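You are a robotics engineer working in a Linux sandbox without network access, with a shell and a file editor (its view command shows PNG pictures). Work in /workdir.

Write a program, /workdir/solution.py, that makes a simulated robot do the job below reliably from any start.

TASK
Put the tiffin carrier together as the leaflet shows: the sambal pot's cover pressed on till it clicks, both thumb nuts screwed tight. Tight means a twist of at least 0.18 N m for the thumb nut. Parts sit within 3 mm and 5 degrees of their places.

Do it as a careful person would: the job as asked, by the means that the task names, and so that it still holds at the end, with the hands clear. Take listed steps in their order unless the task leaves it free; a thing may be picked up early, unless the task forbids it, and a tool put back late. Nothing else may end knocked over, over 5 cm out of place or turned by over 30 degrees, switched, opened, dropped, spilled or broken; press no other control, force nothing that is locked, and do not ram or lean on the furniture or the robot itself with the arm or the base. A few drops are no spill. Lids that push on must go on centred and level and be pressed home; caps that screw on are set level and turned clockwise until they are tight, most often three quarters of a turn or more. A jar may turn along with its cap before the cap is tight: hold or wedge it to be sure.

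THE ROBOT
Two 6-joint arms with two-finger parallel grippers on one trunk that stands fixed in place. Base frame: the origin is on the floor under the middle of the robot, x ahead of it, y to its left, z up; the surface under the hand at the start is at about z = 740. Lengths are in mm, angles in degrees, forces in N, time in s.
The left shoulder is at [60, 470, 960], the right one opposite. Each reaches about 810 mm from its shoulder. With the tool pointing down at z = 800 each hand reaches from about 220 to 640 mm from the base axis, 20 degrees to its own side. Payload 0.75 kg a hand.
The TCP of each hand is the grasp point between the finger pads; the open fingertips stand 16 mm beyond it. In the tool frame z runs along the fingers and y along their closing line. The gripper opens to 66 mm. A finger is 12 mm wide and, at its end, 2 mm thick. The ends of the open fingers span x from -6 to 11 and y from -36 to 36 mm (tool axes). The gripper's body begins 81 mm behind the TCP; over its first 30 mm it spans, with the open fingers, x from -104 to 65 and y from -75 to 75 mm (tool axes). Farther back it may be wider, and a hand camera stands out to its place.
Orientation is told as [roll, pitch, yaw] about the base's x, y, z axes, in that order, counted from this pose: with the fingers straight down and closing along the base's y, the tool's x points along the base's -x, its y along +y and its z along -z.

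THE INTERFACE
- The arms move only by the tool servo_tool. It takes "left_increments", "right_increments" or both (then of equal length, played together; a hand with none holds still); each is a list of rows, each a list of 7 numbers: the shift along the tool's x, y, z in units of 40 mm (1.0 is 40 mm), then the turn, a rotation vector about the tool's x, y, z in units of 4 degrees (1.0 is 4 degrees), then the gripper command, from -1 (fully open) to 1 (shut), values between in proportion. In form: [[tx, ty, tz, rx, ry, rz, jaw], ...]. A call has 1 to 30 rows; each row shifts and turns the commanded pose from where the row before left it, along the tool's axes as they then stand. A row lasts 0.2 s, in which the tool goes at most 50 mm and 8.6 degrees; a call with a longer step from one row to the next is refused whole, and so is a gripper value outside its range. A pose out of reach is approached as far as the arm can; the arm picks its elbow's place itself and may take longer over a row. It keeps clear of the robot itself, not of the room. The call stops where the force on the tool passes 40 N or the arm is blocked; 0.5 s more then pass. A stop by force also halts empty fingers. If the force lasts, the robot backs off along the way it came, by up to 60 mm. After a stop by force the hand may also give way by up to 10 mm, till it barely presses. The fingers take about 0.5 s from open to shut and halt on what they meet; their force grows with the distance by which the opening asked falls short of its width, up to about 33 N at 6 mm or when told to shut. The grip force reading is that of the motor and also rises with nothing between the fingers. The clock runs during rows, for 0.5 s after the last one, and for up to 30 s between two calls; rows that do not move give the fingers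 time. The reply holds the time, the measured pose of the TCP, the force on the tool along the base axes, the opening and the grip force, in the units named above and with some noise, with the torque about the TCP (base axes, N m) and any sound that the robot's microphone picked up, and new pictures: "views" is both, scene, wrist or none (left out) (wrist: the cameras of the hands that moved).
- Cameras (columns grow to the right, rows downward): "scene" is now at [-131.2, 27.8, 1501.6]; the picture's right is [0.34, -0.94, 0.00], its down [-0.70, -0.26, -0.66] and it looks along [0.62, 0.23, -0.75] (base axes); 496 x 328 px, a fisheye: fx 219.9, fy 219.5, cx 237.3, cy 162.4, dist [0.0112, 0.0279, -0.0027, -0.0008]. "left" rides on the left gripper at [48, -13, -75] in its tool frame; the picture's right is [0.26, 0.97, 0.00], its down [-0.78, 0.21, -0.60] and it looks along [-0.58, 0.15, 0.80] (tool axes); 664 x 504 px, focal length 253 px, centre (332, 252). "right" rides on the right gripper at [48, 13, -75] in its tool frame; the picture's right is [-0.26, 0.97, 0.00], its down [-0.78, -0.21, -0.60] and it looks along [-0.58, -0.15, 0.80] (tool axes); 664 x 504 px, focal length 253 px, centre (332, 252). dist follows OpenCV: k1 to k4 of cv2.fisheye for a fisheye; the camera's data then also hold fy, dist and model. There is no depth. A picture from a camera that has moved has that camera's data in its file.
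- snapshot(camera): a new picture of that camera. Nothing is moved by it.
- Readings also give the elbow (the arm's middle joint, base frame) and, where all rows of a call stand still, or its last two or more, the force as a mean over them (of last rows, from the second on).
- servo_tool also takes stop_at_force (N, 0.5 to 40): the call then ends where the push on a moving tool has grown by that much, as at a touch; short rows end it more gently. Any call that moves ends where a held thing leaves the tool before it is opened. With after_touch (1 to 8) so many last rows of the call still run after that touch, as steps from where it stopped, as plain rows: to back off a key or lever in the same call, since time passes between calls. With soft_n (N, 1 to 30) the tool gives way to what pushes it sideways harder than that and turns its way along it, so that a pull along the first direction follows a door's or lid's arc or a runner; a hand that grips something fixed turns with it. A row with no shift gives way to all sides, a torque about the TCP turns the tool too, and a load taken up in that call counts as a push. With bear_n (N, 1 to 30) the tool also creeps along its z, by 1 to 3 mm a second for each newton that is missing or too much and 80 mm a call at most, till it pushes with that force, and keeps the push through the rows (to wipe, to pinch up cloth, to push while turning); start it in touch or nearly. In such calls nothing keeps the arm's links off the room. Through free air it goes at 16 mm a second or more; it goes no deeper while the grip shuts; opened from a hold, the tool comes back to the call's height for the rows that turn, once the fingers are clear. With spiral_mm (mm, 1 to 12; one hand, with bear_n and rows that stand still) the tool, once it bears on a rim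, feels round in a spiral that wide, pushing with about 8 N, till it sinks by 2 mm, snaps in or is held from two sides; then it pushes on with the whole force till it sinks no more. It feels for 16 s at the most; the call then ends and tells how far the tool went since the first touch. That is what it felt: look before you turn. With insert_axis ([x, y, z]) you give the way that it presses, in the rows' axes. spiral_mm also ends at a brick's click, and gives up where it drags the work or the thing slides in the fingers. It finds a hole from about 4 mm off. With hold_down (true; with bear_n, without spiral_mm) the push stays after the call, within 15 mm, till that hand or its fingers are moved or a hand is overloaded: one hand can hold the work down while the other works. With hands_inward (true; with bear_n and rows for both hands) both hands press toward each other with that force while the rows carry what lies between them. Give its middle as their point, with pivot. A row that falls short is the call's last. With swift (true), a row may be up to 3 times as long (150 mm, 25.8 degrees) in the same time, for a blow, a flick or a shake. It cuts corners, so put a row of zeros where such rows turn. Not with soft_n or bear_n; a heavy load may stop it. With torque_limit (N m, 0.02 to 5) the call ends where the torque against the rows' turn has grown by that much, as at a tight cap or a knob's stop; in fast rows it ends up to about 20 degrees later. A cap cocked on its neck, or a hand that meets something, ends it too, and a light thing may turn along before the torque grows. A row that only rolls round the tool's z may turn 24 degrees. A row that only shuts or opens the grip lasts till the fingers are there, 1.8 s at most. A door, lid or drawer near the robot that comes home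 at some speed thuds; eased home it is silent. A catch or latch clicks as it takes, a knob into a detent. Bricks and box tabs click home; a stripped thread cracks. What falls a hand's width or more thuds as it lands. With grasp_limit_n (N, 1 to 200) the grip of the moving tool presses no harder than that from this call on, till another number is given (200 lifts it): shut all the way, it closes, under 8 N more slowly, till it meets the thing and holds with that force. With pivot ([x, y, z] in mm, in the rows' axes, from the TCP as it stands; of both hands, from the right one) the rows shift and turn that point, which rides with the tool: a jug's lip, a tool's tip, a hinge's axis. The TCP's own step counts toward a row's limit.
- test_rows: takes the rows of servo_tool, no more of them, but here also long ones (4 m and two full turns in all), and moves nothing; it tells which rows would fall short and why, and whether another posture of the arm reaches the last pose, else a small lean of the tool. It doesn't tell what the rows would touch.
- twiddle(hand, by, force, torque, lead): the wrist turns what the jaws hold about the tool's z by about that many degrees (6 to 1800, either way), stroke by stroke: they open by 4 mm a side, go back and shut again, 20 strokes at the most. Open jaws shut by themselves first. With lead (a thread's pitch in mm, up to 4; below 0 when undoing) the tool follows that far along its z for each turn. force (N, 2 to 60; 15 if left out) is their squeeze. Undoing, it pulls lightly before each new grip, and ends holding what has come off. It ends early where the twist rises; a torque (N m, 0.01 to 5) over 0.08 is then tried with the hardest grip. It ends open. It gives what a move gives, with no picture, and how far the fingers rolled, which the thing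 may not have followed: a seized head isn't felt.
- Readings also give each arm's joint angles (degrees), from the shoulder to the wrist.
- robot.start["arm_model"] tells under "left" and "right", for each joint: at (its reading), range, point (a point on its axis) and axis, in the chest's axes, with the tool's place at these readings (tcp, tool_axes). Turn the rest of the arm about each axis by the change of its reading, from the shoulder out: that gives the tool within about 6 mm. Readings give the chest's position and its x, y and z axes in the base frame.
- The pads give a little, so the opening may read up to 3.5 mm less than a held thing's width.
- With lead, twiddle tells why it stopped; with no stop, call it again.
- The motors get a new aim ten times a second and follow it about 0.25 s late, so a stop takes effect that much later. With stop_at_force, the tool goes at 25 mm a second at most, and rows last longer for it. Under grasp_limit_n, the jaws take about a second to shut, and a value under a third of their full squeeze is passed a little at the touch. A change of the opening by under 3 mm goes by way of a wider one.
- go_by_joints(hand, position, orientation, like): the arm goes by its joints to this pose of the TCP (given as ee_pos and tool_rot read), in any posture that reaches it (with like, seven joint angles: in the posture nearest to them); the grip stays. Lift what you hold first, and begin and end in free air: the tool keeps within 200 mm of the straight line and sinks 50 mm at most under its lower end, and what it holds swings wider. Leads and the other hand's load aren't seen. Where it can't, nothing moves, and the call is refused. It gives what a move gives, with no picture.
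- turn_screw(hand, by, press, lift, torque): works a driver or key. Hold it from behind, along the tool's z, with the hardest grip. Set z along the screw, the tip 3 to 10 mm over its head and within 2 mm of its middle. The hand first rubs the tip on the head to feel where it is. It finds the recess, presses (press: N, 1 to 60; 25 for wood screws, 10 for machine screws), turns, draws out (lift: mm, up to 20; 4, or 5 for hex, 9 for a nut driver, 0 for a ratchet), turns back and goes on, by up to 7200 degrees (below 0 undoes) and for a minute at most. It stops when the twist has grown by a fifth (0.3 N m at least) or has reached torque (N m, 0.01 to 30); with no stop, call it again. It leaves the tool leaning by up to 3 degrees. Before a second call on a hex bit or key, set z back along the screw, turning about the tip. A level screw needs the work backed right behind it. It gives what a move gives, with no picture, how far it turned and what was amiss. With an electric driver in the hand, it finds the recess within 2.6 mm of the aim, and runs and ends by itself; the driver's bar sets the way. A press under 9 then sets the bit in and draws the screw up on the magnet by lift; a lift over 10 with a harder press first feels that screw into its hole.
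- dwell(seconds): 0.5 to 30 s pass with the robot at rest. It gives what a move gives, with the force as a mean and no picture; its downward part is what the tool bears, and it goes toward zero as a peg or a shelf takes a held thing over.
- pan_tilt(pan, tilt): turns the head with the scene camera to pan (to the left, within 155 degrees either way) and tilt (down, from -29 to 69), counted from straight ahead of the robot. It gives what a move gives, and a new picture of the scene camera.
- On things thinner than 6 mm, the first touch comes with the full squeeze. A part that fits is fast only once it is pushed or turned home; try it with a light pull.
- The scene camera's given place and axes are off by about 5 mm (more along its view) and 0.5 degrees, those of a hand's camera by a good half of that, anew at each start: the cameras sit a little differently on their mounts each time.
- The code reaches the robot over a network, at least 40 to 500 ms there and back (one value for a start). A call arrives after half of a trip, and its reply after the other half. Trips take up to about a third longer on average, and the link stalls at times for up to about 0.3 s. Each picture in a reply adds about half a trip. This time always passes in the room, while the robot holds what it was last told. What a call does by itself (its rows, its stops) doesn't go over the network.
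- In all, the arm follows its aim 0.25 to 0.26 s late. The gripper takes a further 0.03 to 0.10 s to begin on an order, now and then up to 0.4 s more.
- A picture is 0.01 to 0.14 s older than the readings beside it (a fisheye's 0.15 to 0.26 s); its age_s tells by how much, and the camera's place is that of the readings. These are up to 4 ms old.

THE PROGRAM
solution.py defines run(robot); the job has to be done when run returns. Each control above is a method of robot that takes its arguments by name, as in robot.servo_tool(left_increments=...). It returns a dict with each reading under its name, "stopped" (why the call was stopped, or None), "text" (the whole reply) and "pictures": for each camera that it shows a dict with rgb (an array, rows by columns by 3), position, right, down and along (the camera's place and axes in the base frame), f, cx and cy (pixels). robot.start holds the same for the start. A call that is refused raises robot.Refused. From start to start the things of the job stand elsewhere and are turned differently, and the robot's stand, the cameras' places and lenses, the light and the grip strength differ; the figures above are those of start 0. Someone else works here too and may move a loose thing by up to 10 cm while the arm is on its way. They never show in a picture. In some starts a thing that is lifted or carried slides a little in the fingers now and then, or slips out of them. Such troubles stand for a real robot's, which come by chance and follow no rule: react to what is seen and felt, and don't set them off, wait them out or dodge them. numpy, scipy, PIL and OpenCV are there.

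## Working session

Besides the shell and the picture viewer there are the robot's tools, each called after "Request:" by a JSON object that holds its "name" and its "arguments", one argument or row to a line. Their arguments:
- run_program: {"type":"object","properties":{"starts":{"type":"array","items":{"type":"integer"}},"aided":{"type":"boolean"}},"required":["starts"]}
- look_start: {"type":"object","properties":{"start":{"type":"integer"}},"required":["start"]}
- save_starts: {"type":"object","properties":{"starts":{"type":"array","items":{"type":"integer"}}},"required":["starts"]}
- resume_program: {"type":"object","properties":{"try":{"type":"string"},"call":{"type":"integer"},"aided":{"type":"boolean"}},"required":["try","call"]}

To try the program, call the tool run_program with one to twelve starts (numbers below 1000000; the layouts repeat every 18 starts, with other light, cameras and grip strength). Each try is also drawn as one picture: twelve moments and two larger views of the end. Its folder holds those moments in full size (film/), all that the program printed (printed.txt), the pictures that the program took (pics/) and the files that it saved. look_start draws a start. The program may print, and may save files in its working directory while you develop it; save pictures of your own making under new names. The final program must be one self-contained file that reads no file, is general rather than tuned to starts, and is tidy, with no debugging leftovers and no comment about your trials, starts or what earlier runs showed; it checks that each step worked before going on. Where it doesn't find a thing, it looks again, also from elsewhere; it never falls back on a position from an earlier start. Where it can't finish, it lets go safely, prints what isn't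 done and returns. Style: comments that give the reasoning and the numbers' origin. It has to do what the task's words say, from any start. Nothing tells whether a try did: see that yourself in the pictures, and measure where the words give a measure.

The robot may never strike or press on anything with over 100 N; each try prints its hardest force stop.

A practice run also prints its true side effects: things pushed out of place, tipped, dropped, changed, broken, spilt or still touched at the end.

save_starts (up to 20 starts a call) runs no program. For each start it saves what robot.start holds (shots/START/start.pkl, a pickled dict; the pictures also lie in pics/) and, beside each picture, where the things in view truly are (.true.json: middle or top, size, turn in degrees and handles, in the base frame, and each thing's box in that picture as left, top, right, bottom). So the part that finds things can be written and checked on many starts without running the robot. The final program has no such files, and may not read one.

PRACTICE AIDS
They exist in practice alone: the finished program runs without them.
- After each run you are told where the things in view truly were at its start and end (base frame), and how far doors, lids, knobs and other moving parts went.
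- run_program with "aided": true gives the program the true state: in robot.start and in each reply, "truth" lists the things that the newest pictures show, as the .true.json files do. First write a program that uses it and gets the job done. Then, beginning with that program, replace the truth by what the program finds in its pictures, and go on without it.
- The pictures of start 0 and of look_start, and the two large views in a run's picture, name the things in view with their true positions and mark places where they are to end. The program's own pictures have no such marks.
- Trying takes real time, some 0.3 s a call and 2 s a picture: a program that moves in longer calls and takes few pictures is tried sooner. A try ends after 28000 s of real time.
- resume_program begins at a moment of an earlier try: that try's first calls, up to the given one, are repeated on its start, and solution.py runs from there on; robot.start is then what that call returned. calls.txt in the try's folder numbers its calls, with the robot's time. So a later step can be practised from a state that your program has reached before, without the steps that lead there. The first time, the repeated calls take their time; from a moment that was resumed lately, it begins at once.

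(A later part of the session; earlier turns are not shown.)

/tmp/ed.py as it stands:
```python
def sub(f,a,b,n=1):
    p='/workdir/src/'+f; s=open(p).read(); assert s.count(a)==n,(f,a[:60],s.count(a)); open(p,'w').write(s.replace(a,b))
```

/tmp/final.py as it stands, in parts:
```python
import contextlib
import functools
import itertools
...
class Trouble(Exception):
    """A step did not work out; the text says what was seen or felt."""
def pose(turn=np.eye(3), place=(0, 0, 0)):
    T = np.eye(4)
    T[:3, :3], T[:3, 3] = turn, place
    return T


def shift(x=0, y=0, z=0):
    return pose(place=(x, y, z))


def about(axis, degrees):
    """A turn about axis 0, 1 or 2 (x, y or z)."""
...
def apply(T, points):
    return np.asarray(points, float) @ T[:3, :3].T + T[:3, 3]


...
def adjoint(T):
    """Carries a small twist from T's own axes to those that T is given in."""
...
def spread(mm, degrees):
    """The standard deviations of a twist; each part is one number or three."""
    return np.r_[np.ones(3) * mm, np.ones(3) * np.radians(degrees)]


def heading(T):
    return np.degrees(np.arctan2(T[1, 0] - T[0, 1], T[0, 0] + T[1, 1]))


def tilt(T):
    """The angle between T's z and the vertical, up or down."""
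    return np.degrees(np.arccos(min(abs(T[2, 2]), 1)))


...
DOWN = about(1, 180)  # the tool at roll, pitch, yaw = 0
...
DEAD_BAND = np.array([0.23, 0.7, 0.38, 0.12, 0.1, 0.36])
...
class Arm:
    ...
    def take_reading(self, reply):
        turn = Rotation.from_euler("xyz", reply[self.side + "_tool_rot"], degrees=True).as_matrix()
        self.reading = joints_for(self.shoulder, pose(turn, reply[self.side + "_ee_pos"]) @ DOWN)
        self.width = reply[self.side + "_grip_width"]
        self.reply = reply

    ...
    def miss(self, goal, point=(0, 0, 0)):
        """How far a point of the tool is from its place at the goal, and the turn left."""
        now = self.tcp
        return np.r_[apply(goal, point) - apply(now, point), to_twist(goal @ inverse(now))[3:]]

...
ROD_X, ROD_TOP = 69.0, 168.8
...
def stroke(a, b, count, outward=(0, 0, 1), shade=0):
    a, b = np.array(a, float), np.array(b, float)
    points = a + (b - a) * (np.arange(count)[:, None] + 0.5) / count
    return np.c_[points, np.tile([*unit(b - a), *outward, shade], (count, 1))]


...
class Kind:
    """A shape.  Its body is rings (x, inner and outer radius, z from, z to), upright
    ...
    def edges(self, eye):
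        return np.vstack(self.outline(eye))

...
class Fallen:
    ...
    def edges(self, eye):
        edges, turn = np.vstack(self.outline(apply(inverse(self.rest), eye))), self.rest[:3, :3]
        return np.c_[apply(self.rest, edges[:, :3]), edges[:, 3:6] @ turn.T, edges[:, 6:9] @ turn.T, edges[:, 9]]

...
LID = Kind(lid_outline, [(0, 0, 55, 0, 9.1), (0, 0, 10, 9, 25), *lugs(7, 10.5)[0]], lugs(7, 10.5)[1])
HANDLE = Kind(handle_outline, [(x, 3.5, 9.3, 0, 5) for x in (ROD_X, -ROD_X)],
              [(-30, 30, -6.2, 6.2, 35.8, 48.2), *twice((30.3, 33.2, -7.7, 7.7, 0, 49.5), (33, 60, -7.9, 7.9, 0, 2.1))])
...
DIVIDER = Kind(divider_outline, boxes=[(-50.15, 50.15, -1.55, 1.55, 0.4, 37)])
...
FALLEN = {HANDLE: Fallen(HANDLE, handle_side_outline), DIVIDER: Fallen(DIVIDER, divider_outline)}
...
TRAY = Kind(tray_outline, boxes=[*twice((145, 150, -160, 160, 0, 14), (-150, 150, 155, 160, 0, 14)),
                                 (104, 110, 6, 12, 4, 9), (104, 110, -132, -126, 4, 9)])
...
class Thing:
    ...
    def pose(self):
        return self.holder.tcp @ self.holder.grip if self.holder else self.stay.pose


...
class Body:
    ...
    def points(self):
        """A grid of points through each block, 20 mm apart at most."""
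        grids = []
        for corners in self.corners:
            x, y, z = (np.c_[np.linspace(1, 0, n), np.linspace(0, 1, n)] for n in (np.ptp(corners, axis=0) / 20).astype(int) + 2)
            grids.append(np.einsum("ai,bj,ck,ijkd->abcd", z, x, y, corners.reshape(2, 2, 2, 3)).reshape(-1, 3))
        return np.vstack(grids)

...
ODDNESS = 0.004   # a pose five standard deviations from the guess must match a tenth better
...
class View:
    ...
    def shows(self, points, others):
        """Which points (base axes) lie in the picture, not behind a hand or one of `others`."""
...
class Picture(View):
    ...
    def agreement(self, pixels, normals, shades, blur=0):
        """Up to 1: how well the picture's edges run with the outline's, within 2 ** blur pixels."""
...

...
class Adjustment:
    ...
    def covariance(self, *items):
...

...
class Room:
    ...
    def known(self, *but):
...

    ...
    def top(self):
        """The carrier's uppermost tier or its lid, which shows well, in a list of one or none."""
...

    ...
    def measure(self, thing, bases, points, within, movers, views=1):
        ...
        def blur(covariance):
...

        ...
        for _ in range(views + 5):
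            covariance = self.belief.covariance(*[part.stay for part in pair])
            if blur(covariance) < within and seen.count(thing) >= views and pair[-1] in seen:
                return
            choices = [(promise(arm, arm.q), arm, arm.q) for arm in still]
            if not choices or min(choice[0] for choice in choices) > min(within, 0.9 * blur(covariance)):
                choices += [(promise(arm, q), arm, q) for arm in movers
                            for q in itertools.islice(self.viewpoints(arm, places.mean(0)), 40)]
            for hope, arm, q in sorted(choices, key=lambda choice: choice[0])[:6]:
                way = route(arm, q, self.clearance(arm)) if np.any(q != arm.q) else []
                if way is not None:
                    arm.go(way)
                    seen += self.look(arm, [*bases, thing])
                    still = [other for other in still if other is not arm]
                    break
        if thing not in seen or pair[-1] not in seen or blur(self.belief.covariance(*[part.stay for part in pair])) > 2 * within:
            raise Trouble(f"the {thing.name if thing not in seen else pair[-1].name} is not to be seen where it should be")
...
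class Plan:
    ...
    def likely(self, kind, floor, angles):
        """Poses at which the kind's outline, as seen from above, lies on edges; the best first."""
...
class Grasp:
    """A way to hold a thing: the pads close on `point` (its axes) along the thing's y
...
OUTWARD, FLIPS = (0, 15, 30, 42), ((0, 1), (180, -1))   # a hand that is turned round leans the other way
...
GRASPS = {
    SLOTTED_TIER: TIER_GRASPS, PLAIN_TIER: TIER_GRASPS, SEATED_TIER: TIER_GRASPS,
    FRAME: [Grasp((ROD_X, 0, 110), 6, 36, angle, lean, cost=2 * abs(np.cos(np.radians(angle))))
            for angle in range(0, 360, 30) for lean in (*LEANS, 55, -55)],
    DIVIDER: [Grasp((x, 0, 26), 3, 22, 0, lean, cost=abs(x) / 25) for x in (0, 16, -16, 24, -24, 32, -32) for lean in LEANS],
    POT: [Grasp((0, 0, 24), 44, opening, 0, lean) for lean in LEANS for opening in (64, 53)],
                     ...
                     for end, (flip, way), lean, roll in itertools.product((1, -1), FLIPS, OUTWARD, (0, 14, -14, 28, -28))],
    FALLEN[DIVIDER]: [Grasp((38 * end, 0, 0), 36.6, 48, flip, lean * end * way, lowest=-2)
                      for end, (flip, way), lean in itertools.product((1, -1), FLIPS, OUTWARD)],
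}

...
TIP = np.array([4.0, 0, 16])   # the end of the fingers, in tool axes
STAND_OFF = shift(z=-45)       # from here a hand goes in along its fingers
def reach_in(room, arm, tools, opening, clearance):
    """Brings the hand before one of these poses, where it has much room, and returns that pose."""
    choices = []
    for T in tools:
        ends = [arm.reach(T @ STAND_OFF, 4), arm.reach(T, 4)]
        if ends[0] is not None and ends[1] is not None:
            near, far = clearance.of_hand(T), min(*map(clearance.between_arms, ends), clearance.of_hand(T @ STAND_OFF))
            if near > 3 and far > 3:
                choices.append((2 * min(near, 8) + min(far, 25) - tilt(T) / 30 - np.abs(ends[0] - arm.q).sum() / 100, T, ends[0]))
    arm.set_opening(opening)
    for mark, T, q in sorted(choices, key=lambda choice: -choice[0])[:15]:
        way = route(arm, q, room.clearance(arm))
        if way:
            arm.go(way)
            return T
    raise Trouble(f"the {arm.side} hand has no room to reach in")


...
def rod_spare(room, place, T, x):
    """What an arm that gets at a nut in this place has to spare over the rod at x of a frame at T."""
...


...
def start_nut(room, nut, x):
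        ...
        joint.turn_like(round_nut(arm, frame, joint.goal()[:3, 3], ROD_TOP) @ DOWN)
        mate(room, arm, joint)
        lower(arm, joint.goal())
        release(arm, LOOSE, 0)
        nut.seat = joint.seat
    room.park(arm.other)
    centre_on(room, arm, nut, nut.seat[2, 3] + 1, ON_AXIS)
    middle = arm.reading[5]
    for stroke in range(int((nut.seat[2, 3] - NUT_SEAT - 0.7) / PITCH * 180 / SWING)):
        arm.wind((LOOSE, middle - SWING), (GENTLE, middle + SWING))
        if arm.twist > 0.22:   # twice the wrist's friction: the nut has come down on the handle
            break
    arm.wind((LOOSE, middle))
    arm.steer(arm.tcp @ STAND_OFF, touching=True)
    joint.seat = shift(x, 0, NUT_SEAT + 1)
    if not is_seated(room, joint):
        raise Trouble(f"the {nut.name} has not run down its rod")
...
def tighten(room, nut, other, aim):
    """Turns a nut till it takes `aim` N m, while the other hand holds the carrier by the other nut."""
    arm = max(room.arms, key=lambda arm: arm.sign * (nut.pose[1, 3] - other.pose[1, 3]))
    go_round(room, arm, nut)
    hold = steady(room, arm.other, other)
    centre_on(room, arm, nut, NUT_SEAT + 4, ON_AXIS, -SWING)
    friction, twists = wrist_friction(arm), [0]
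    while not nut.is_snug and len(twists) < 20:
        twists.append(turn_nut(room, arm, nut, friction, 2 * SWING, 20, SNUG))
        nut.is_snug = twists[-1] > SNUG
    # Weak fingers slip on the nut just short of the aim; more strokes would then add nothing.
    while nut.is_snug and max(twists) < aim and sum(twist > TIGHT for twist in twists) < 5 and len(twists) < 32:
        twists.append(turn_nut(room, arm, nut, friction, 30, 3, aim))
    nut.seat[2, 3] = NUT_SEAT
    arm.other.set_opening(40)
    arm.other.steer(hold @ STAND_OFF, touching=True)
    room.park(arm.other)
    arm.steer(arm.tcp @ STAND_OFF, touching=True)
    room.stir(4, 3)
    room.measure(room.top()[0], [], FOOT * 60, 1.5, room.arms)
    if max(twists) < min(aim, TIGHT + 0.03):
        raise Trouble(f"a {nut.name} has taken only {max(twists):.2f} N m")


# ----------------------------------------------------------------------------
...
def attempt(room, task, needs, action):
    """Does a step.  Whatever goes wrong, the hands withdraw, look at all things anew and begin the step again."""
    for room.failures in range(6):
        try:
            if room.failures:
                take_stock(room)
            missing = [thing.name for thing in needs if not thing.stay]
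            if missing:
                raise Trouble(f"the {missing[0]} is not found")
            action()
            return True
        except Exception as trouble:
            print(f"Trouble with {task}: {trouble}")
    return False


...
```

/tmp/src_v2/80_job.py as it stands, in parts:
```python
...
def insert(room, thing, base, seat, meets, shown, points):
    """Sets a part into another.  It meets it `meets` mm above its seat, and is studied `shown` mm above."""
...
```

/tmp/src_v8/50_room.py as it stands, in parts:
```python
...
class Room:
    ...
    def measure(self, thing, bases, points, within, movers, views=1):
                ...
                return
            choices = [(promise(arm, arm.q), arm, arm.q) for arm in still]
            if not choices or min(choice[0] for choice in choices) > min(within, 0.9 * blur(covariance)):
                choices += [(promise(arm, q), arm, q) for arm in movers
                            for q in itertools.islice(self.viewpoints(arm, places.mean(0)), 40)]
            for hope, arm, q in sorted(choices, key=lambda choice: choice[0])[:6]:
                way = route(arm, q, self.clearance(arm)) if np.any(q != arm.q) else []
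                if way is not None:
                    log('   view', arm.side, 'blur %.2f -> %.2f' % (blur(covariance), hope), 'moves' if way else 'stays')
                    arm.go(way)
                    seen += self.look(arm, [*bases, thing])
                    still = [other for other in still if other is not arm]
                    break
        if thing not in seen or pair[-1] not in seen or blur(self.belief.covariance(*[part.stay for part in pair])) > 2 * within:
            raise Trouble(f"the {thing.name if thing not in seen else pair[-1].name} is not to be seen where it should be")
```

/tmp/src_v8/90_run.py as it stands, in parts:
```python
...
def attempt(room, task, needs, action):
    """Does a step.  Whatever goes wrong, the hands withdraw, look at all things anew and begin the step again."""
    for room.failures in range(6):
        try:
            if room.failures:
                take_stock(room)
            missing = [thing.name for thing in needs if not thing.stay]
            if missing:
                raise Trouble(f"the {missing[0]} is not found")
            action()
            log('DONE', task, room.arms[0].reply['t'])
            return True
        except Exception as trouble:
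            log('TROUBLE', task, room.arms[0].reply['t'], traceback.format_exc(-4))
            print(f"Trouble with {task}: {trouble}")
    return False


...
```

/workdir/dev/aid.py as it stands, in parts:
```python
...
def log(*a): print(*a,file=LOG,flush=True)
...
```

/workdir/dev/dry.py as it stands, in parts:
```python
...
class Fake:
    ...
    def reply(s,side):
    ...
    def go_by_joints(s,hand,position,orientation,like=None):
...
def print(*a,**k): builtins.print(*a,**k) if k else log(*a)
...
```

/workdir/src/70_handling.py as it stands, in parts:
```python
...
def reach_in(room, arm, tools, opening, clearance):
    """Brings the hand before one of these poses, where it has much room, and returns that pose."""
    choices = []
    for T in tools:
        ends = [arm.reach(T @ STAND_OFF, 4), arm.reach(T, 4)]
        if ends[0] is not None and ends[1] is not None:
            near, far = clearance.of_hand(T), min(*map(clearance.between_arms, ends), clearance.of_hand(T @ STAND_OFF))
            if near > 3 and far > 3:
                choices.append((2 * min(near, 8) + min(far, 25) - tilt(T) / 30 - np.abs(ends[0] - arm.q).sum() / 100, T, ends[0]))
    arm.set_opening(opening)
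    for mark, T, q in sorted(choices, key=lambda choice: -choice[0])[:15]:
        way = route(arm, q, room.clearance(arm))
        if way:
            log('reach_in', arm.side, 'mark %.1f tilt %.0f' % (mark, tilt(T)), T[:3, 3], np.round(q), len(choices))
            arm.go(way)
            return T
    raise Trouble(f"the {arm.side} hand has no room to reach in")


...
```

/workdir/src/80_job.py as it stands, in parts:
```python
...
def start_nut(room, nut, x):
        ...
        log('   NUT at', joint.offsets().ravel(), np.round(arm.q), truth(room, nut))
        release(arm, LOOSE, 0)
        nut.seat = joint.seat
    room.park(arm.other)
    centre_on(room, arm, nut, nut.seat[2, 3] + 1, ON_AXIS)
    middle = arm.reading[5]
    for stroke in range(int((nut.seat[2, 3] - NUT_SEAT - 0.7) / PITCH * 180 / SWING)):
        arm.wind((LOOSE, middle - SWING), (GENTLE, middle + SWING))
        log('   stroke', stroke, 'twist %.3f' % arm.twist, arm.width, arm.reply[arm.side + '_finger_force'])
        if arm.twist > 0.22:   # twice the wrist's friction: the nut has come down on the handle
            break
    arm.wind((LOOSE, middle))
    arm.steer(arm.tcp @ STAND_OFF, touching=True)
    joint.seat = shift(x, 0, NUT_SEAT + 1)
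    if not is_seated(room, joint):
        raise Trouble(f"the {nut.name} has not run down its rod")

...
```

```bash
cd /workdir; grep -n '.\{121,\}' src/*.py | grep -v "log(" | cut -c1-200
```

```text
src/20_arm.py:65:        self.take_reading(self.robot.go_by_joints(hand=self.side, position=T[:3, 3].tolist(), orientation=angles.tolist(),
src/20_arm.py:77:                if arm.held and (arm.width < arm.grasp.width / 3 or f"{arm.side} hand): the held thing left" in reply["text"]):
src/20_arm.py:124:            commands += [a + (b - a) * (k + 1) / count - self.offset + self.sag + DEAD_BAND * sense for k in range(count)]
src/20_arm.py:166:            if max(np.hypot(*miss[:2]), 60 * abs(miss[5]), 25 * np.hypot(*miss[3:5])) < within and abs(miss[2]) < height:
src/30_things.py:94:           stroke((33.2, -7, 49.5), (33.2, 7, 49.5), 4, (1, 0, 0)), stroke((30.3, -7, 49.5), (30.3, 7, 49.5), 4, (-1, 0, 0)),
src/30_things.py:172:            points.append(list(itertools.product(*[np.linspace(a, b, int((b - a) / 8) + 2) for a, b in box.reshape(3, 2)])))
src/30_things.py:222:FRAME = Kind(frame_outline, [(0, 51.85, 55, 0, 9.3), (0, 0, 52, 0, 3.6), (ROD_X, 0, 2.9, 3, 168), (-ROD_X, 0, 2.9, 3, 168)],
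src/30_things.py:310:            x, y, z = (np.c_[np.linspace(1, 0, n), np.linspace(0, 1, n)] for n in (np.ptp(corners, axis=0) / 20).astype(int) + 2)
src/40_vision.py:169:        merit = picture.agreement(pixels, normals, edges[:, 9], blur).mean(1) - ODDNESS * np.sum(swarm @ belief * swarm, 1)
src/40_vision.py:172:        swarm = np.vstack([best, np.repeat(best, 10, axis=0) + rng.standard_normal((240, 6)) @ step.T * rng.uniform(0.3, 2, (240, 1))])
src/50_room.py:106:        found = map(arm.reach, (T @ shift(z=-70), shift(y=80 * arm.sign) @ T, shift(x=-60, y=50 * arm.sign) @ T, shift(x=60) @ T))
src/50_room.py:184:        leans = any(cdist(apply(tray.pose, TRAY.points), points).min() < 9 for tray in self.known() if tray.kind is TRAY)
src/50_room.py:252:            sighting = best_sighting(picture, thing.kind, thing.stay.pose, doubt * wider ** 2, self.known(thing), self.rng)
src/50_room.py:290:        moves = np.array([np.hstack([sign * adjoint(shift(*-place) @ part.pose)[:3] for part, sign in zip(pair, (1, -1))])
src/50_room.py:324:        if thing not in seen or pair[-1] not in seen or blur(self.belief.covariance(*[part.stay for part in pair])) > 2 * within:
src/50_room.py:325:            raise Trouble(f"the {thing.name if thing not in seen else pair[-1].name} is not to be seen where it should be")
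src/60_finding.py:123:            room.renew(thing, shift(*T[:2, 3], ON_A_FLOOR) @ about(2, heading(T)), spread((40, 40, 2.5), (0.5, 0.5, 10)))
src/60_finding.py:164:    taken = cKDTree(np.vstack([apply(other.pose, other.kind.points) for other in others if other.kind in GRASPS] + [[0, 0, 0]]))
src/60_finding.py:169:        places = (T for T in itertools.islice(plan.likely(kind, floor, angles), 60) if T[0, 3] > room.front - 60 and suits(T))
src/60_finding.py:189:    floors = [ON_A_FLOOR] + [top.pose[2, 3] + (9 if top.kind is LID else 4) for top in room.top() if thing.kind.radius < 60]
src/60_finding.py:212:    _, T = best_place(room, plan, top.kind, [before], [before[2, 3]], lambda T: np.linalg.norm((T - before)[:3, 3]) < 125)
src/60_finding.py:225:    tints = {stay: tint(clearest(pictures, PLAIN_TIER, stay.pose, [], 5), PLAIN_TIER, stay.pose) for stay in stays if stay}
src/60_finding.py:239:            taken.append(max(choices + [arm.q], key=lambda q: min(np.linalg.norm((q - old) * [1, 1, 1, 1, 1, 0.6]) for old in taken)))
src/70_handling.py:20:        self.letting = max(width + 8, opening - 6)   # the opening on letting go: a finger that rubs would lift the thing
src/70_handling.py:35:    DIVIDER: [Grasp((x, 0, 26), 3, 22, 0, lean, cost=abs(x) / 25) for x in (0, 16, -16, 24, -24, 32, -32) for lean in LEANS],
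src/70_handling.py:45:    FALLEN[HANDLE]: [Grasp(apply(FALLEN[HANDLE].rest, (16 * end, 0, 42)), 17.6, 29, flip, lean * end * way, roll, lowest=1)
src/70_handling.py:46:                     for end, (flip, way), lean, roll in itertools.product((1, -1), FLIPS, OUTWARD, (0, 14, -14, 28, -28))],
src/70_handling.py:72:    """No tray's rim may be pinched with a thing.  A tray is placed to within 5 mm, so the fingers are taken 2 mm farther in."""
src/70_handling.py:240:                choices.append((2 * min(near, 8) + min(far, 25) - tilt(T) / 30 - np.abs(ends[0] - arm.q).sum() / 100, T, ends[0]))
src/70_handling.py:257:    tools = [top @ about(2, angle) @ about(1, lean) @ DOWN @ shift(*-TIP) for angle in range(0, 360, 15) for lean in leans]
src/70_handling.py:271:        gaps = np.array([[others.query(points + part * step)[0].min() for part in np.linspace(0, 1, 10)] for step in steps])
src/70_handling.py:309:                gap, off = (min(tree.query(points, distance_upper_bound=most)[0].min(), most) for tree, most in ((others, 50), (site, 100)))
src/70_handling.py:311:                    places.append((np.linalg.norm(T[:3, 3] - thing.pose[:3, 3]) / 8 + max(far - 480, 0) / 2 - gap - off / 2, T))
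src/70_handling.py:354:    for x, y, z, yaw, lean, roll in room.rng.uniform((360, -120, 950, -60, 20, -180), (560, 120, 1040, 60, 70, 180), (3000, 6)):
src/70_handling.py:356:        stops = [(arm, end @ back) for arm, end in ((giver, T), (giver.other, T @ tool)) for back in (shift(), STAND_OFF)]
src/80_job.py:26:    return max(upright_spare(arm, T @ shift(x, 0, ROD_TOP)) for arm, mm in zip(room.arms, far) if mm <= max(min(far), 580))
src/80_job.py:32:    return max(((min(rod_spare(room, nut.pose, T, x) for nut, x in pairs), pairs) for pairs in orders), key=lambda found: found[0])
src/80_job.py:40:    loose = [(thing, cKDTree(apply(thing.pose, thing.kind.points)[:, :2])) for thing in room.known(frame) if thing.kind in GRASPS]
src/80_job.py:42:    for x, y, angle in itertools.product(range(330, 390, 10), range(-90, 100, 10), (15, -15, 25, -25, 35, -35, 45, -45)):
src/80_job.py:49:            in_way = [thing for thing, tree in loose if tree.query(points[:, :2])[0].min() < (60 if thing.kind is NUT else 35)]
src/80_job.py:84:        tools = [Grasp((x, 0, z), width, opening, angle, lean).tool for angle in range(0, 360, 15) for lean in (*LEANS, 55, -55)]
src/80_job.py:85:        tools = [frame.pose @ tool for tool in tools if there.of_hand(site @ tool) > 5 and shut.of_hand(frame.pose @ tool) > 1.5
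src/80_job.py:265:    tools = [shift(*nut[:2], TABLE + tips) @ about(2, heading(frame.pose) + angle) @ DOWN @ shift(*-pinch) for angle in (0, 180)]
src/90_run.py:84:    green, yellow, pink = (Thing(f"{colour} tiffin tier", kind) for colour, kind in zip(("green", "yellow", "pink"), TINTS))
src/90_run.py:96:        pairs = [(nut, x) for nut in loose for x in rods if np.linalg.norm(apply(inverse(frame.pose), nut.pose[:3, 3]) - (x, 0, 162)) < 8]
src/90_run.py:121:    print("Not done: " + ", ".join(dict.fromkeys(step[0] for step in steps)) if steps else "The tiffin carrier is put together.")
```

```bash
cd /workdir; python3 dev/final.py /tmp/before.py >/dev/null; cat > /tmp/tidy.py <<'EOF'
import sys; sys.path.insert(0,'/tmp')
from ed import sub
def wrap(f,a,b,ind): sub(f,a+' '+b,a+'\n'+' '*ind+b)
sub('10_space.py','import contextlib\n','''"""Puts the tiffin carrier together as its leaflet shows.

The parts have about a millimetre of play, while the arms' readings are wrong by several
millimetres and degrees.  So all aiming is done by sight: the known outlines of the parts
are fitted to the edges in the hand cameras' pictures, and one least-squares adjustment
over all pictures gives both the parts' poses and the arms' errors.  One hand carries a
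part while the other one's camera measures it against its seat.

Each step is checked before the next one begins.  After any trouble the hands withdraw,
all things are found anew, and the step is begun again.
"""

import contextlib
''')
f='20_arm.py'
sub(f,'''        self.take_reading(self.robot.go_by_joints(hand=self.side, position=T[:3, 3].tolist(), orientation=angles.tolist(),
                                                  like=list(self.reply[self.side + "_joint angles"])))''',
'''        self.take_reading(self.robot.go_by_joints(
            hand=self.side, position=T[:3, 3].tolist(), orientation=angles.tolist(),
            like=list(self.reply[self.side + "_joint angles"])))''')
sub(f,'''                if arm.held and (arm.width < arm.grasp.width / 3 or f"{arm.side} hand): the held thing left" in reply["text"]):''',
'''                is_lost = f"{arm.side} hand): the held thing left" in reply["text"]
                if arm.held and (arm.width < arm.grasp.width / 3 or is_lost):''')
wrap(f,'self.sag + DEAD_BAND * sense','for k in range(count)]',25)
sub(f,'''            if max(np.hypot(*miss[:2]), 60 * abs(miss[5]), 25 * np.hypot(*miss[3:5])) < within and abs(miss[2]) < height:''',
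'''            sideways = max(np.hypot(*miss[:2]), 60 * abs(miss[5]), 25 * np.hypot(*miss[3:5]))
            if sideways < within and abs(miss[2]) < height:''')
f='30_things.py'
wrap(f,'(33.2, 7, 49.5), 4, (1, 0, 0)),','stroke((30.3, -7',11)
sub(f,'''            points.append(list(itertools.product(*[np.linspace(a, b, int((b - a) / 8) + 2) for a, b in box.reshape(3, 2)])))''',
'''            ticks = [np.linspace(a, b, int((b - a) / 8) + 2) for a, b in box.reshape(3, 2)]
            points.append(list(itertools.product(*ticks)))''')
wrap(f,'FRAME = Kind(frame_outline,','[(0, 51.85',13)
sub(f,'''            x, y, z = (np.c_[np.linspace(1, 0, n), np.linspace(0, 1, n)] for n in (np.ptp(corners, axis=0) / 20).astype(int) + 2)''',
'''            counts = (np.ptp(corners, axis=0) / 20).astype(int) + 2
            x, y, z = (np.c_[np.linspace(1, 0, n), np.linspace(0, 1, n)] for n in counts)''')
f='40_vision.py'
sub(f,'''        merit = picture.agreement(pixels, normals, edges[:, 9], blur).mean(1) - ODDNESS * np.sum(swarm @ belief * swarm, 1)''',
'''        oddness = ODDNESS * np.sum(swarm @ belief * swarm, 1)
        merit = picture.agreement(pixels, normals, edges[:, 9], blur).mean(1) - oddness''')
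sub(f,'''        swarm = np.vstack([best, np.repeat(best, 10, axis=0) + rng.standard_normal((240, 6)) @ step.T * rng.uniform(0.3, 2, (240, 1))])''',
'''        jitter = rng.standard_normal((240, 6)) @ step.T * rng.uniform(0.3, 2, (240, 1))
        swarm = np.vstack([best, np.repeat(best, 10, axis=0) + jitter])''')
f='50_room.py'
wrap(f,'shift(y=80 * arm.sign) @ T,','shift(x=-60, y=50',32)
sub(f,'''        leans = any(cdist(apply(tray.pose, TRAY.points), points).min() < 9 for tray in self.known() if tray.kind is TRAY)''',
'''        leans = any(cdist(apply(tray.pose, TRAY.points), points).min() < 9
                    for tray in self.known() if tray.kind is TRAY)''')
wrap(f,'doubt * wider ** 2,','self.known(thing), self.rng)',37)
sub(f,'''        moves = np.array([np.hstack([sign * adjoint(shift(*-place) @ part.pose)[:3] for part, sign in zip(pair, (1, -1))])
                          for place in places]) * [[1], [1], [0.5]]''',
'''        # How each point shifts with a twist of either part; its height matters only half as much.
        moves = np.array([np.hstack([sign * adjoint(shift(*-place) @ part.pose)[:3]
                                     for part, sign in zip(pair, (1, -1))]) for place in places]) * [[1], [1], [0.5]]''')
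sub(f,'''        if thing not in seen or pair[-1] not in seen or blur(self.belief.covariance(*[part.stay for part in pair])) > 2 * within:
            raise Trouble(f"the {thing.name if thing not in seen else pair[-1].name} is not to be seen where it should be")''',
'''        unseen = [part for part in pair if part not in seen]
        if unseen or blur(self.belief.covariance(*[part.stay for part in pair])) > 2 * within:
            raise Trouble(f"the {(unseen or pair[-1:])[0].name} is not to be seen where it should be")''')
sub(f,'for hope, arm, q in sorted','for _, arm, q in sorted')
sub(f,"'blur %.2f -> %.2f' % (blur(covariance), hope)","'blur %.2f' % blur(covariance)")
f='60_finding.py'
wrap(f,'ON_A_FLOOR) @ about(2, heading(T)),','spread((40, 40, 2.5)',23)
sub(f,'''    taken = cKDTree(np.vstack([apply(other.pose, other.kind.points) for other in others if other.kind in GRASPS] + [[0, 0, 0]]))''',
'''    bodies = [apply(other.pose, other.kind.points) for other in others if other.kind in GRASPS]
    taken = cKDTree(np.vstack(bodies + [[0, 0, 0]]))''')
wrap(f,'plan.likely(kind, floor, angles), 60)','if T[0, 3] > room.front',18)
wrap(f,'(9 if top.kind is LID else 4)','for top in room.top() if',29)
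wrap(f,'[before], [before[2, 3]],','lambda T: np.linalg',22)
wrap(f,'PLAIN_TIER, stay.pose)','for stay in stays if stay}',13)
sub(f,'''            taken.append(max(choices + [arm.q], key=lambda q: min(np.linalg.norm((q - old) * [1, 1, 1, 1, 1, 0.6]) for old in taken)))''',
'''            taken.append(max(choices + [arm.q], key=lambda q: min(
                np.linalg.norm((q - old) * [1, 1, 1, 1, 1, 0.6]) for old in taken)))''')
f='70_handling.py'
sub(f,'''        self.letting = max(width + 8, opening - 6)   # the opening on letting go: a finger that rubs would lift the thing''',
'''        # The opening on letting go: a finger that rubs would lift the thing.
        self.letting = max(width + 8, opening - 6)''')
wrap(f,'cost=abs(x) / 25)','for x in (0, 16',14)
sub(f,'''    FALLEN[HANDLE]: [Grasp(apply(FALLEN[HANDLE].rest, (16 * end, 0, 42)), 17.6, 29, flip, lean * end * way, roll, lowest=1)
                     for end, (flip, way), lean, roll in itertools.product((1, -1), FLIPS, OUTWARD, (0, 14, -14, 28, -28))],''',
'''    FALLEN[HANDLE]: [
        Grasp(apply(FALLEN[HANDLE].rest, (16 * end, 0, 42)), 17.6, 29, flip, lean * end * way, roll, lowest=1)
        for end, (flip, way), lean, roll in itertools.product((1, -1), FLIPS, OUTWARD, (0, 14, -14, 28, -28))],''')
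sub(f,'''    FALLEN[DIVIDER]: [Grasp((38 * end, 0, 0), 36.6, 48, flip, lean * end * way, lowest=-2)
                      for end, (flip, way), lean in itertools.product((1, -1), FLIPS, OUTWARD)],''',
'''    FALLEN[DIVIDER]: [
        Grasp((38 * end, 0, 0), 36.6, 48, flip, lean * end * way, lowest=-2)
        for end, (flip, way), lean in itertools.product((1, -1), FLIPS, OUTWARD)],''')
wrap(f,'A tray is placed to within 5 mm, so the fingers','are taken 2 mm',4)
sub(f,'''                choices.append((2 * min(near, 8) + min(far, 25) - tilt(T) / 30 - np.abs(ends[0] - arm.q).sum() / 100, T, ends[0]))''',
'''                mark = 2 * min(near, 8) + min(far, 25) - tilt(T) / 30 - np.abs(ends[0] - arm.q).sum() / 100
                choices.append((mark, T, ends[0]))''')
sub(f,'for mark, T, q in sorted(choices','for _, T, q in sorted(choices')
sub(f,"'mark %.1f tilt %.0f' % (mark, tilt(T))","'tilt %.0f' % tilt(T)")
wrap(f,'@ DOWN @ shift(*-TIP)','for angle in range(0, 360, 15) for lean in leans]',13)
wrap(f,'for part in np.linspace(0, 1, 10)]','for step in steps])',25)
sub(f,'''                gap, off = (min(tree.query(points, distance_upper_bound=most)[0].min(), most) for tree, most in ((others, 50), (site, 100)))''',
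'''                gap, off = (min(tree.query(points, distance_upper_bound=most)[0].min(), most)
                            for tree, most in ((others, 50), (site, 100)))''')
sub(f,'''                    places.append((np.linalg.norm(T[:3, 3] - thing.pose[:3, 3]) / 8 + max(far - 480, 0) / 2 - gap - off / 2, T))''',
'''                    cost = np.linalg.norm(T[:3, 3] - thing.pose[:3, 3]) / 8 + max(far - 480, 0) / 2 - gap - off / 2
                    places.append((cost, T))''')
sub(f,'''    for x, y, z, yaw, lean, roll in room.rng.uniform((360, -120, 950, -60, 20, -180), (560, 120, 1040, 60, 70, 180), (3000, 6)):''',
'''    lots = room.rng.uniform((360, -120, 950, -60, 20, -180), (560, 120, 1040, 60, 70, 180), (3000, 6))
    for x, y, z, yaw, lean, roll in lots:''')
wrap(f,'(giver.other, T @ tool))','for back in (shift(), STAND_OFF)]',17)
f='80_job.py'
wrap(f,'T @ shift(x, 0, ROD_TOP))','for arm, mm in zip(room.arms, far)',15)
sub(f,'''    return max(((min(rod_spare(room, nut.pose, T, x) for nut, x in pairs), pairs) for pairs in orders), key=lambda found: found[0])''',
'''    spares = [min(rod_spare(room, nut.pose, T, x) for nut, x in pairs) for pairs in orders]
    return max(spares), orders[np.argmax(spares)]''')
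wrap(f,'thing.kind.points)[:, :2]))','for thing in room.known(frame)',13)
sub(f,'''    for x, y, angle in itertools.product(range(330, 390, 10), range(-90, 100, 10), (15, -15, 25, -25, 35, -35, 45, -45)):''',
'''    angles = 15, -15, 25, -25, 35, -35, 45, -45
    for x, y, angle in itertools.product(range(330, 390, 10), range(-90, 100, 10), angles):''')
wrap(f,'[thing for thing, tree in loose','if tree.query',22)
wrap(f,'opening, angle, lean).tool','for angle in range(0, 360, 15)',17)
sub(f,'''        tools = [frame.pose @ tool for tool in tools if there''','''        tools = [frame.pose @ tool for tool in tools
                 if there''')
wrap(f,'@ DOWN @ shift(*-pinch)','for angle in (0, 180)]',13)
sub(f,'for stroke in range(int((nut.seat','for _ in range(int((nut.seat')
sub(f,"log('   stroke', stroke, 'twist","log('   stroke', 'twist")
f='90_run.py'
wrap(f,'tiffin tier", kind)','for colour, kind in',27)
sub(f,'''        pairs = [(nut, x) for nut in loose for x in rods if np''','''        # An earlier try may have left a nut on a rod already.
        pairs = [(nut, x) for nut in loose for x in rods
                 if np''')
sub(f,'''    print("Not done: " + ", ".join(dict.fromkeys(step[0] for step in steps)) if steps else "The tiffin carrier is put together.")''',
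'''    undone = dict.fromkeys(step[0] for step in steps)
    print("Not done: " + ", ".join(undone) if undone else "The tiffin carrier is put together.")''')
sub(f,'for room.failures in range(6):','for room.failures in range(8):')
EOF
python3 /tmp/tidy.py && python3 dev/final.py /tmp/final.py; diff /tmp/before.py /tmp/final.py | grep -c '^>' ; grep -n "traceback\|truth\|log(" /tmp/final.py | head; cat dev/dry.py | head -80; cat dev/main.py
```

```text
undefined set()
unused in leaflet_outline {'eye'}
attrs set only set()
2507 lines; over 120: 0 over 130: []
112
1375:# Colours as log(red / green) and log(green / blue), taken from pictures under several lights.
1416:    return np.median(-np.diff(np.log(np.vstack(colours) + 4.0)), axis=0)
"""dry.py probe layouts : kinematic dry run, perfect arm, synthetic sightings"""
import sys,os,pickle,time; sys.path.insert(0,'/workdir/dev')
os.environ['OPENBLAS_NUM_THREADS']='1'
import build
os.makedirs('/tmp/dry%d'%os.getpid(),exist_ok=True); os.chdir('/tmp/dry%d'%os.getpid())
exec(build.source()+open('/workdir/dev/aid.py').read()+''.join(open('/workdir/'+f).read() for f in sys.argv[1].split('+')))
LAY=pickle.load(open('/tmp/layouts.pkl','rb'))
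class Fake:
    class Refused(Exception): pass
    def __init__(s,start):
        s.start=start; s.r={k:v for k,v in start.items() if k!='pictures'}; s.r.update(stopped=None,text='',truth=[]); s.T={}; s.rows=0; s.calls=0
        for side in('left','right'): s.T[side]=pose(Rotation.from_euler('xyz',start[side+'_tool_rot'],degrees=True).as_matrix(),start[side+'_ee_pos'])@DOWN
        s.mount={k:inverse(s.T[k])@camera_pose(start['pictures'][k]) for k in s.T}; s.read=dict(s.T)
    def reply(s,side):
        sh=np.array([60.,470*(1 if side=='left' else -1),960]); q=joints_for(sh,s.T[side])
        if q is not None: s.read[side]=joint_frames(sh,q-SAG)[-1]
        T=s.read[side]; s.r[side+'_ee_pos']=T[:3,3].tolist(); s.r[side+'_tool_rot']=Rotation.from_matrix((T@DOWN)[:3,:3]).as_euler('xyz',degrees=True).tolist(); s.calls+=1
        return dict(s.r)
    def servo_tool(s,**k):
        side='left' if 'left_increments' in k else 'right'
        for r in k[side+'_increments']:
            assert np.linalg.norm(r[:3])<=1.25 and (np.linalg.norm(r[3:6])<=2.15 or (np.abs(r[:5]).max()<1e-6 and abs(r[5])<=6)),r
            s.T[side]=s.T[side]@from_twist(np.array(r[:6])*spread(40,4)); s.rows+=1
        s.r[side+'_grip_width']=max((1-r[6])*33,WIDTH[0] if r[6]>.99 else 0)
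        return s.reply(side)
    def go_by_joints(s,hand,position,orientation,like=None):
        s.T[hand]=pose(Rotation.from_euler('xyz',orientation,degrees=True).as_matrix(),position)@DOWN; return s.reply(hand)
    def twiddle(s,hand,**k): return dict(s.reply(hand),stopped='twist')
    def snapshot(s,camera):
        if camera=='scene': return dict(text='')
        C=s.read[camera]@s.mount[camera]; return dict(text='',pictures={camera:dict(rgb=np.zeros((4,4,3),np.uint8),position=C[:3,3],right=C[:3,0],down=C[:3,1],along=C[:3,2])})
DEAD_BAND*=0; WIDTH=[0]
_seize,_draw=seize,draw_back
def seize(arm,thing,grasp): WIDTH[0]=grasp.width; return _seize(arm,thing,grasp)
def draw_back(room): WIDTH[0]=5; r=_draw(room); AT[0]=room.frame.pose.copy(); return r
AT=[None]; FELL=[]
if 'drop' in globals():
    _drop=drop
    def drop(room,thing,*a): _drop(room,thing,*a); FELL.append(thing)
def best_sighting(picture,kind,guess,doubt,others,rng):
    s=Sighting.__new__(Sighting); t=Thing('',kind); t.stay=Stay(guess,spread(1,1)); s.weights=picture.foresee(t,others); s.target=np.zeros(6); s.pose=guess; s.seen=inverse(picture.camera)@guess
    s.match=s.merit=s.share=float(s.weights.any()); s.misfit=s.stay=None; return s
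keep=record=save=lambda *a:None
truth=lambda *a:''
FRONT=[268,215,272,218,220,222,220,272,225,230,228,230,230,230,230,230,230,230]
def survey(room):
    if room.front and 'drop' not in globals(): raise SystemExit
    if room.front:
        if room.failures>1: raise SystemExit
        if AT[0] is not None: room.frame.stay.pose=AT[0]; room.stir()
        while FELL:
            t=FELL.pop(); t.kind=FALLEN[t.kind]; t.stay.pose=shift(0,20*(t.kind.upright is DIVIDER))@t.pose; room.renew(t,t.pose,spread(1,1))
        return
    room.front=FRONT[st]
    for t in LAY[st]:
        th=next((th for th in room.things if th.name==t['name'] and not th.stay),None)
        if not th: th=Thing(t['name'],KINDS[t['name']]); room.things.append(th)
        th.stay=Stay(truepose(t),spread(.5,.5))
has_snapped=lambda room:True
Arm.twist=property(lambda a:.1+.3*(a.opening==0))
CALIBRATION_DOUBT=CALIBRATION_DOUBT/15
def go(R):
    try: run(R)
    except SystemExit: pass
import builtins
def print(*a,**k): builtins.print(*a,**k) if k else log(*a)
for st in map(int,sys.argv[2].split(',')):
    if 'drop' in globals(): FORCE=FRAMES[st]; STEP[0]=0; AT[0]=None; FELL.clear()
    LOG=open(f'/tmp/dry_{st}.txt','w'); t=time.time(); R=Fake(pickle.load(open(f'/workdir/shots/{st}/start.pkl','rb'))); go(R); L=open(f'/tmp/dry_{st}.txt').read().split('\n')
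    builtins.print(st,'%.0fs'%(time.time()-t),R.calls,'calls',[l for l in L if l.startswith(('site','aside'))],[l.strip()[:110] for l in L if 'Error' in l or l.startswith(('Trouble','Not done','The tif'))],flush=True)
import traceback
_run=run; _Room=Room; _attempt=attempt
def print(*a,**k):
    import builtins
    if k or not os.path.exists('log.txt'): builtins.print(*a,**k)
    else: log('PRINT',*a); builtins.print(*[str(x)[:110] for x in a])
def truth(room,thing):
    T=[t for t in room.robot.truth.values() if t['name']==thing.name or t['name'].endswith(' '+thing.name)]; c=apply(thing.pose,(0,0,thing.kind.height/2))
    if not T: return '| est %s yaw %.1f tilt %.1f'%(c.round(1),heading(thing.pose),tilt(thing.pose))
    t=min(T,key=lambda t:np.linalg.norm(c-t['centre']))
    return 'true %s yaw %s tilt %s | est %s yaw %.1f tilt %.1f'%(t['centre'],t['yaw'],t['tilt'],c.round(1),heading(thing.pose),tilt(thing.pose))
def attempt(room,task,needs,action):
    r=_attempt(room,task,needs,action); log('CALL',room.robot.n,'cpu %.0f'%time.process_time(),__import__('resource').getrusage(0).ru_maxrss//1024,'MB'); return r
def run(robot): _run(Spy(robot))
```

```bash
cd /workdir; python3 - <<'EOF'
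import sys; sys.path.insert(0,'/tmp')
from ed import sub
sub('90_run.py',"""            log('DONE', task, room.arms[0].reply['t'])
""","""            log('DONE', task, room.arms[0].reply['t'])
            print(f"Done with {task}.")
""")
sub('80_job.py','''        raise Trouble(f"a {nut.name} has taken only {max(twists):.2f} N m")
''','''        raise Trouble(f"a {nut.name} has taken only {max(twists):.2f} N m")
    print(f"The {nut.name} on the {arm.side} has taken {max(twists):.2f} N m.")
''')
EOF
python3 dev/final.py /tmp/final.py; (timeout 400 python3 dev/dry.py dev/main.py 0 &  timeout 400 python3 dev/dry.py dev/main.py 4; wait)
```

```text
undefined set()
unused in leaflet_outline {'eye'}
attrs set only set()
2509 lines; over 120: 0 over 130: []
0 127s 490 calls ['site [330.   0. 740.] 35.0 []'] ['The tiffin carrier is put together.']
4 144s 510 calls ["site [330. -10. 740.] -25.000000000000004 ['thumb nut']", 'aside thumb nut [ 505. -300.  744.] right'] ['The tiffin carrier is put together.']
<string>:790: RuntimeWarning: invalid value encountered in divide
<string>:790: RuntimeWarning: invalid value encountered in divide
```

```bash
cd /workdir; python3 dev/final.py /workdir/solution.py; rm -rf /tmp/src_v9; cp -r src /tmp/src_v9; cp solution.py /tmp/solution_v9.py; python3 -c "import ast;ast.parse(open('solution.py').read())"; head -30 solution.py; df -h /workdir | tail -1
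```

```text
undefined set()
unused in leaflet_outline {'eye'}
attrs set only set()
2509 lines; over 120: 0 over 130: []
"""Puts the tiffin carrier together as its leaflet shows.

The parts have about a millimetre of play, while the arms' readings are wrong by several
millimetres and degrees.  So all aiming is done by sight: the known outlines of the parts
are fitted to the edges in the hand cameras' pictures, and one least-squares adjustment
over all pictures gives both the parts' poses and the arms' errors.  One hand carries a
part while the other one's camera measures it against its seat.

Each step is checked before the next one begins.  After any trouble the hands withdraw,
all things are found anew, and the step is begun again.
"""

import contextlib
import functools
import itertools
import re

import cv2
import numpy as np
from scipy.linalg import block_diag, cho_factor, cho_solve
from scipy.spatial import cKDTree
from scipy.spatial.distance import cdist
from scipy.spatial.transform import Rotation

# ----------------------------------------------------------------------------
# Poses: 4 x 4 matrices, mm.  A twist is a shift (mm) and a rotation vector (rad).
# ----------------------------------------------------------------------------


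class Trouble(Exception):
/dev/vda        252G  8.6G   73G  11% /
```

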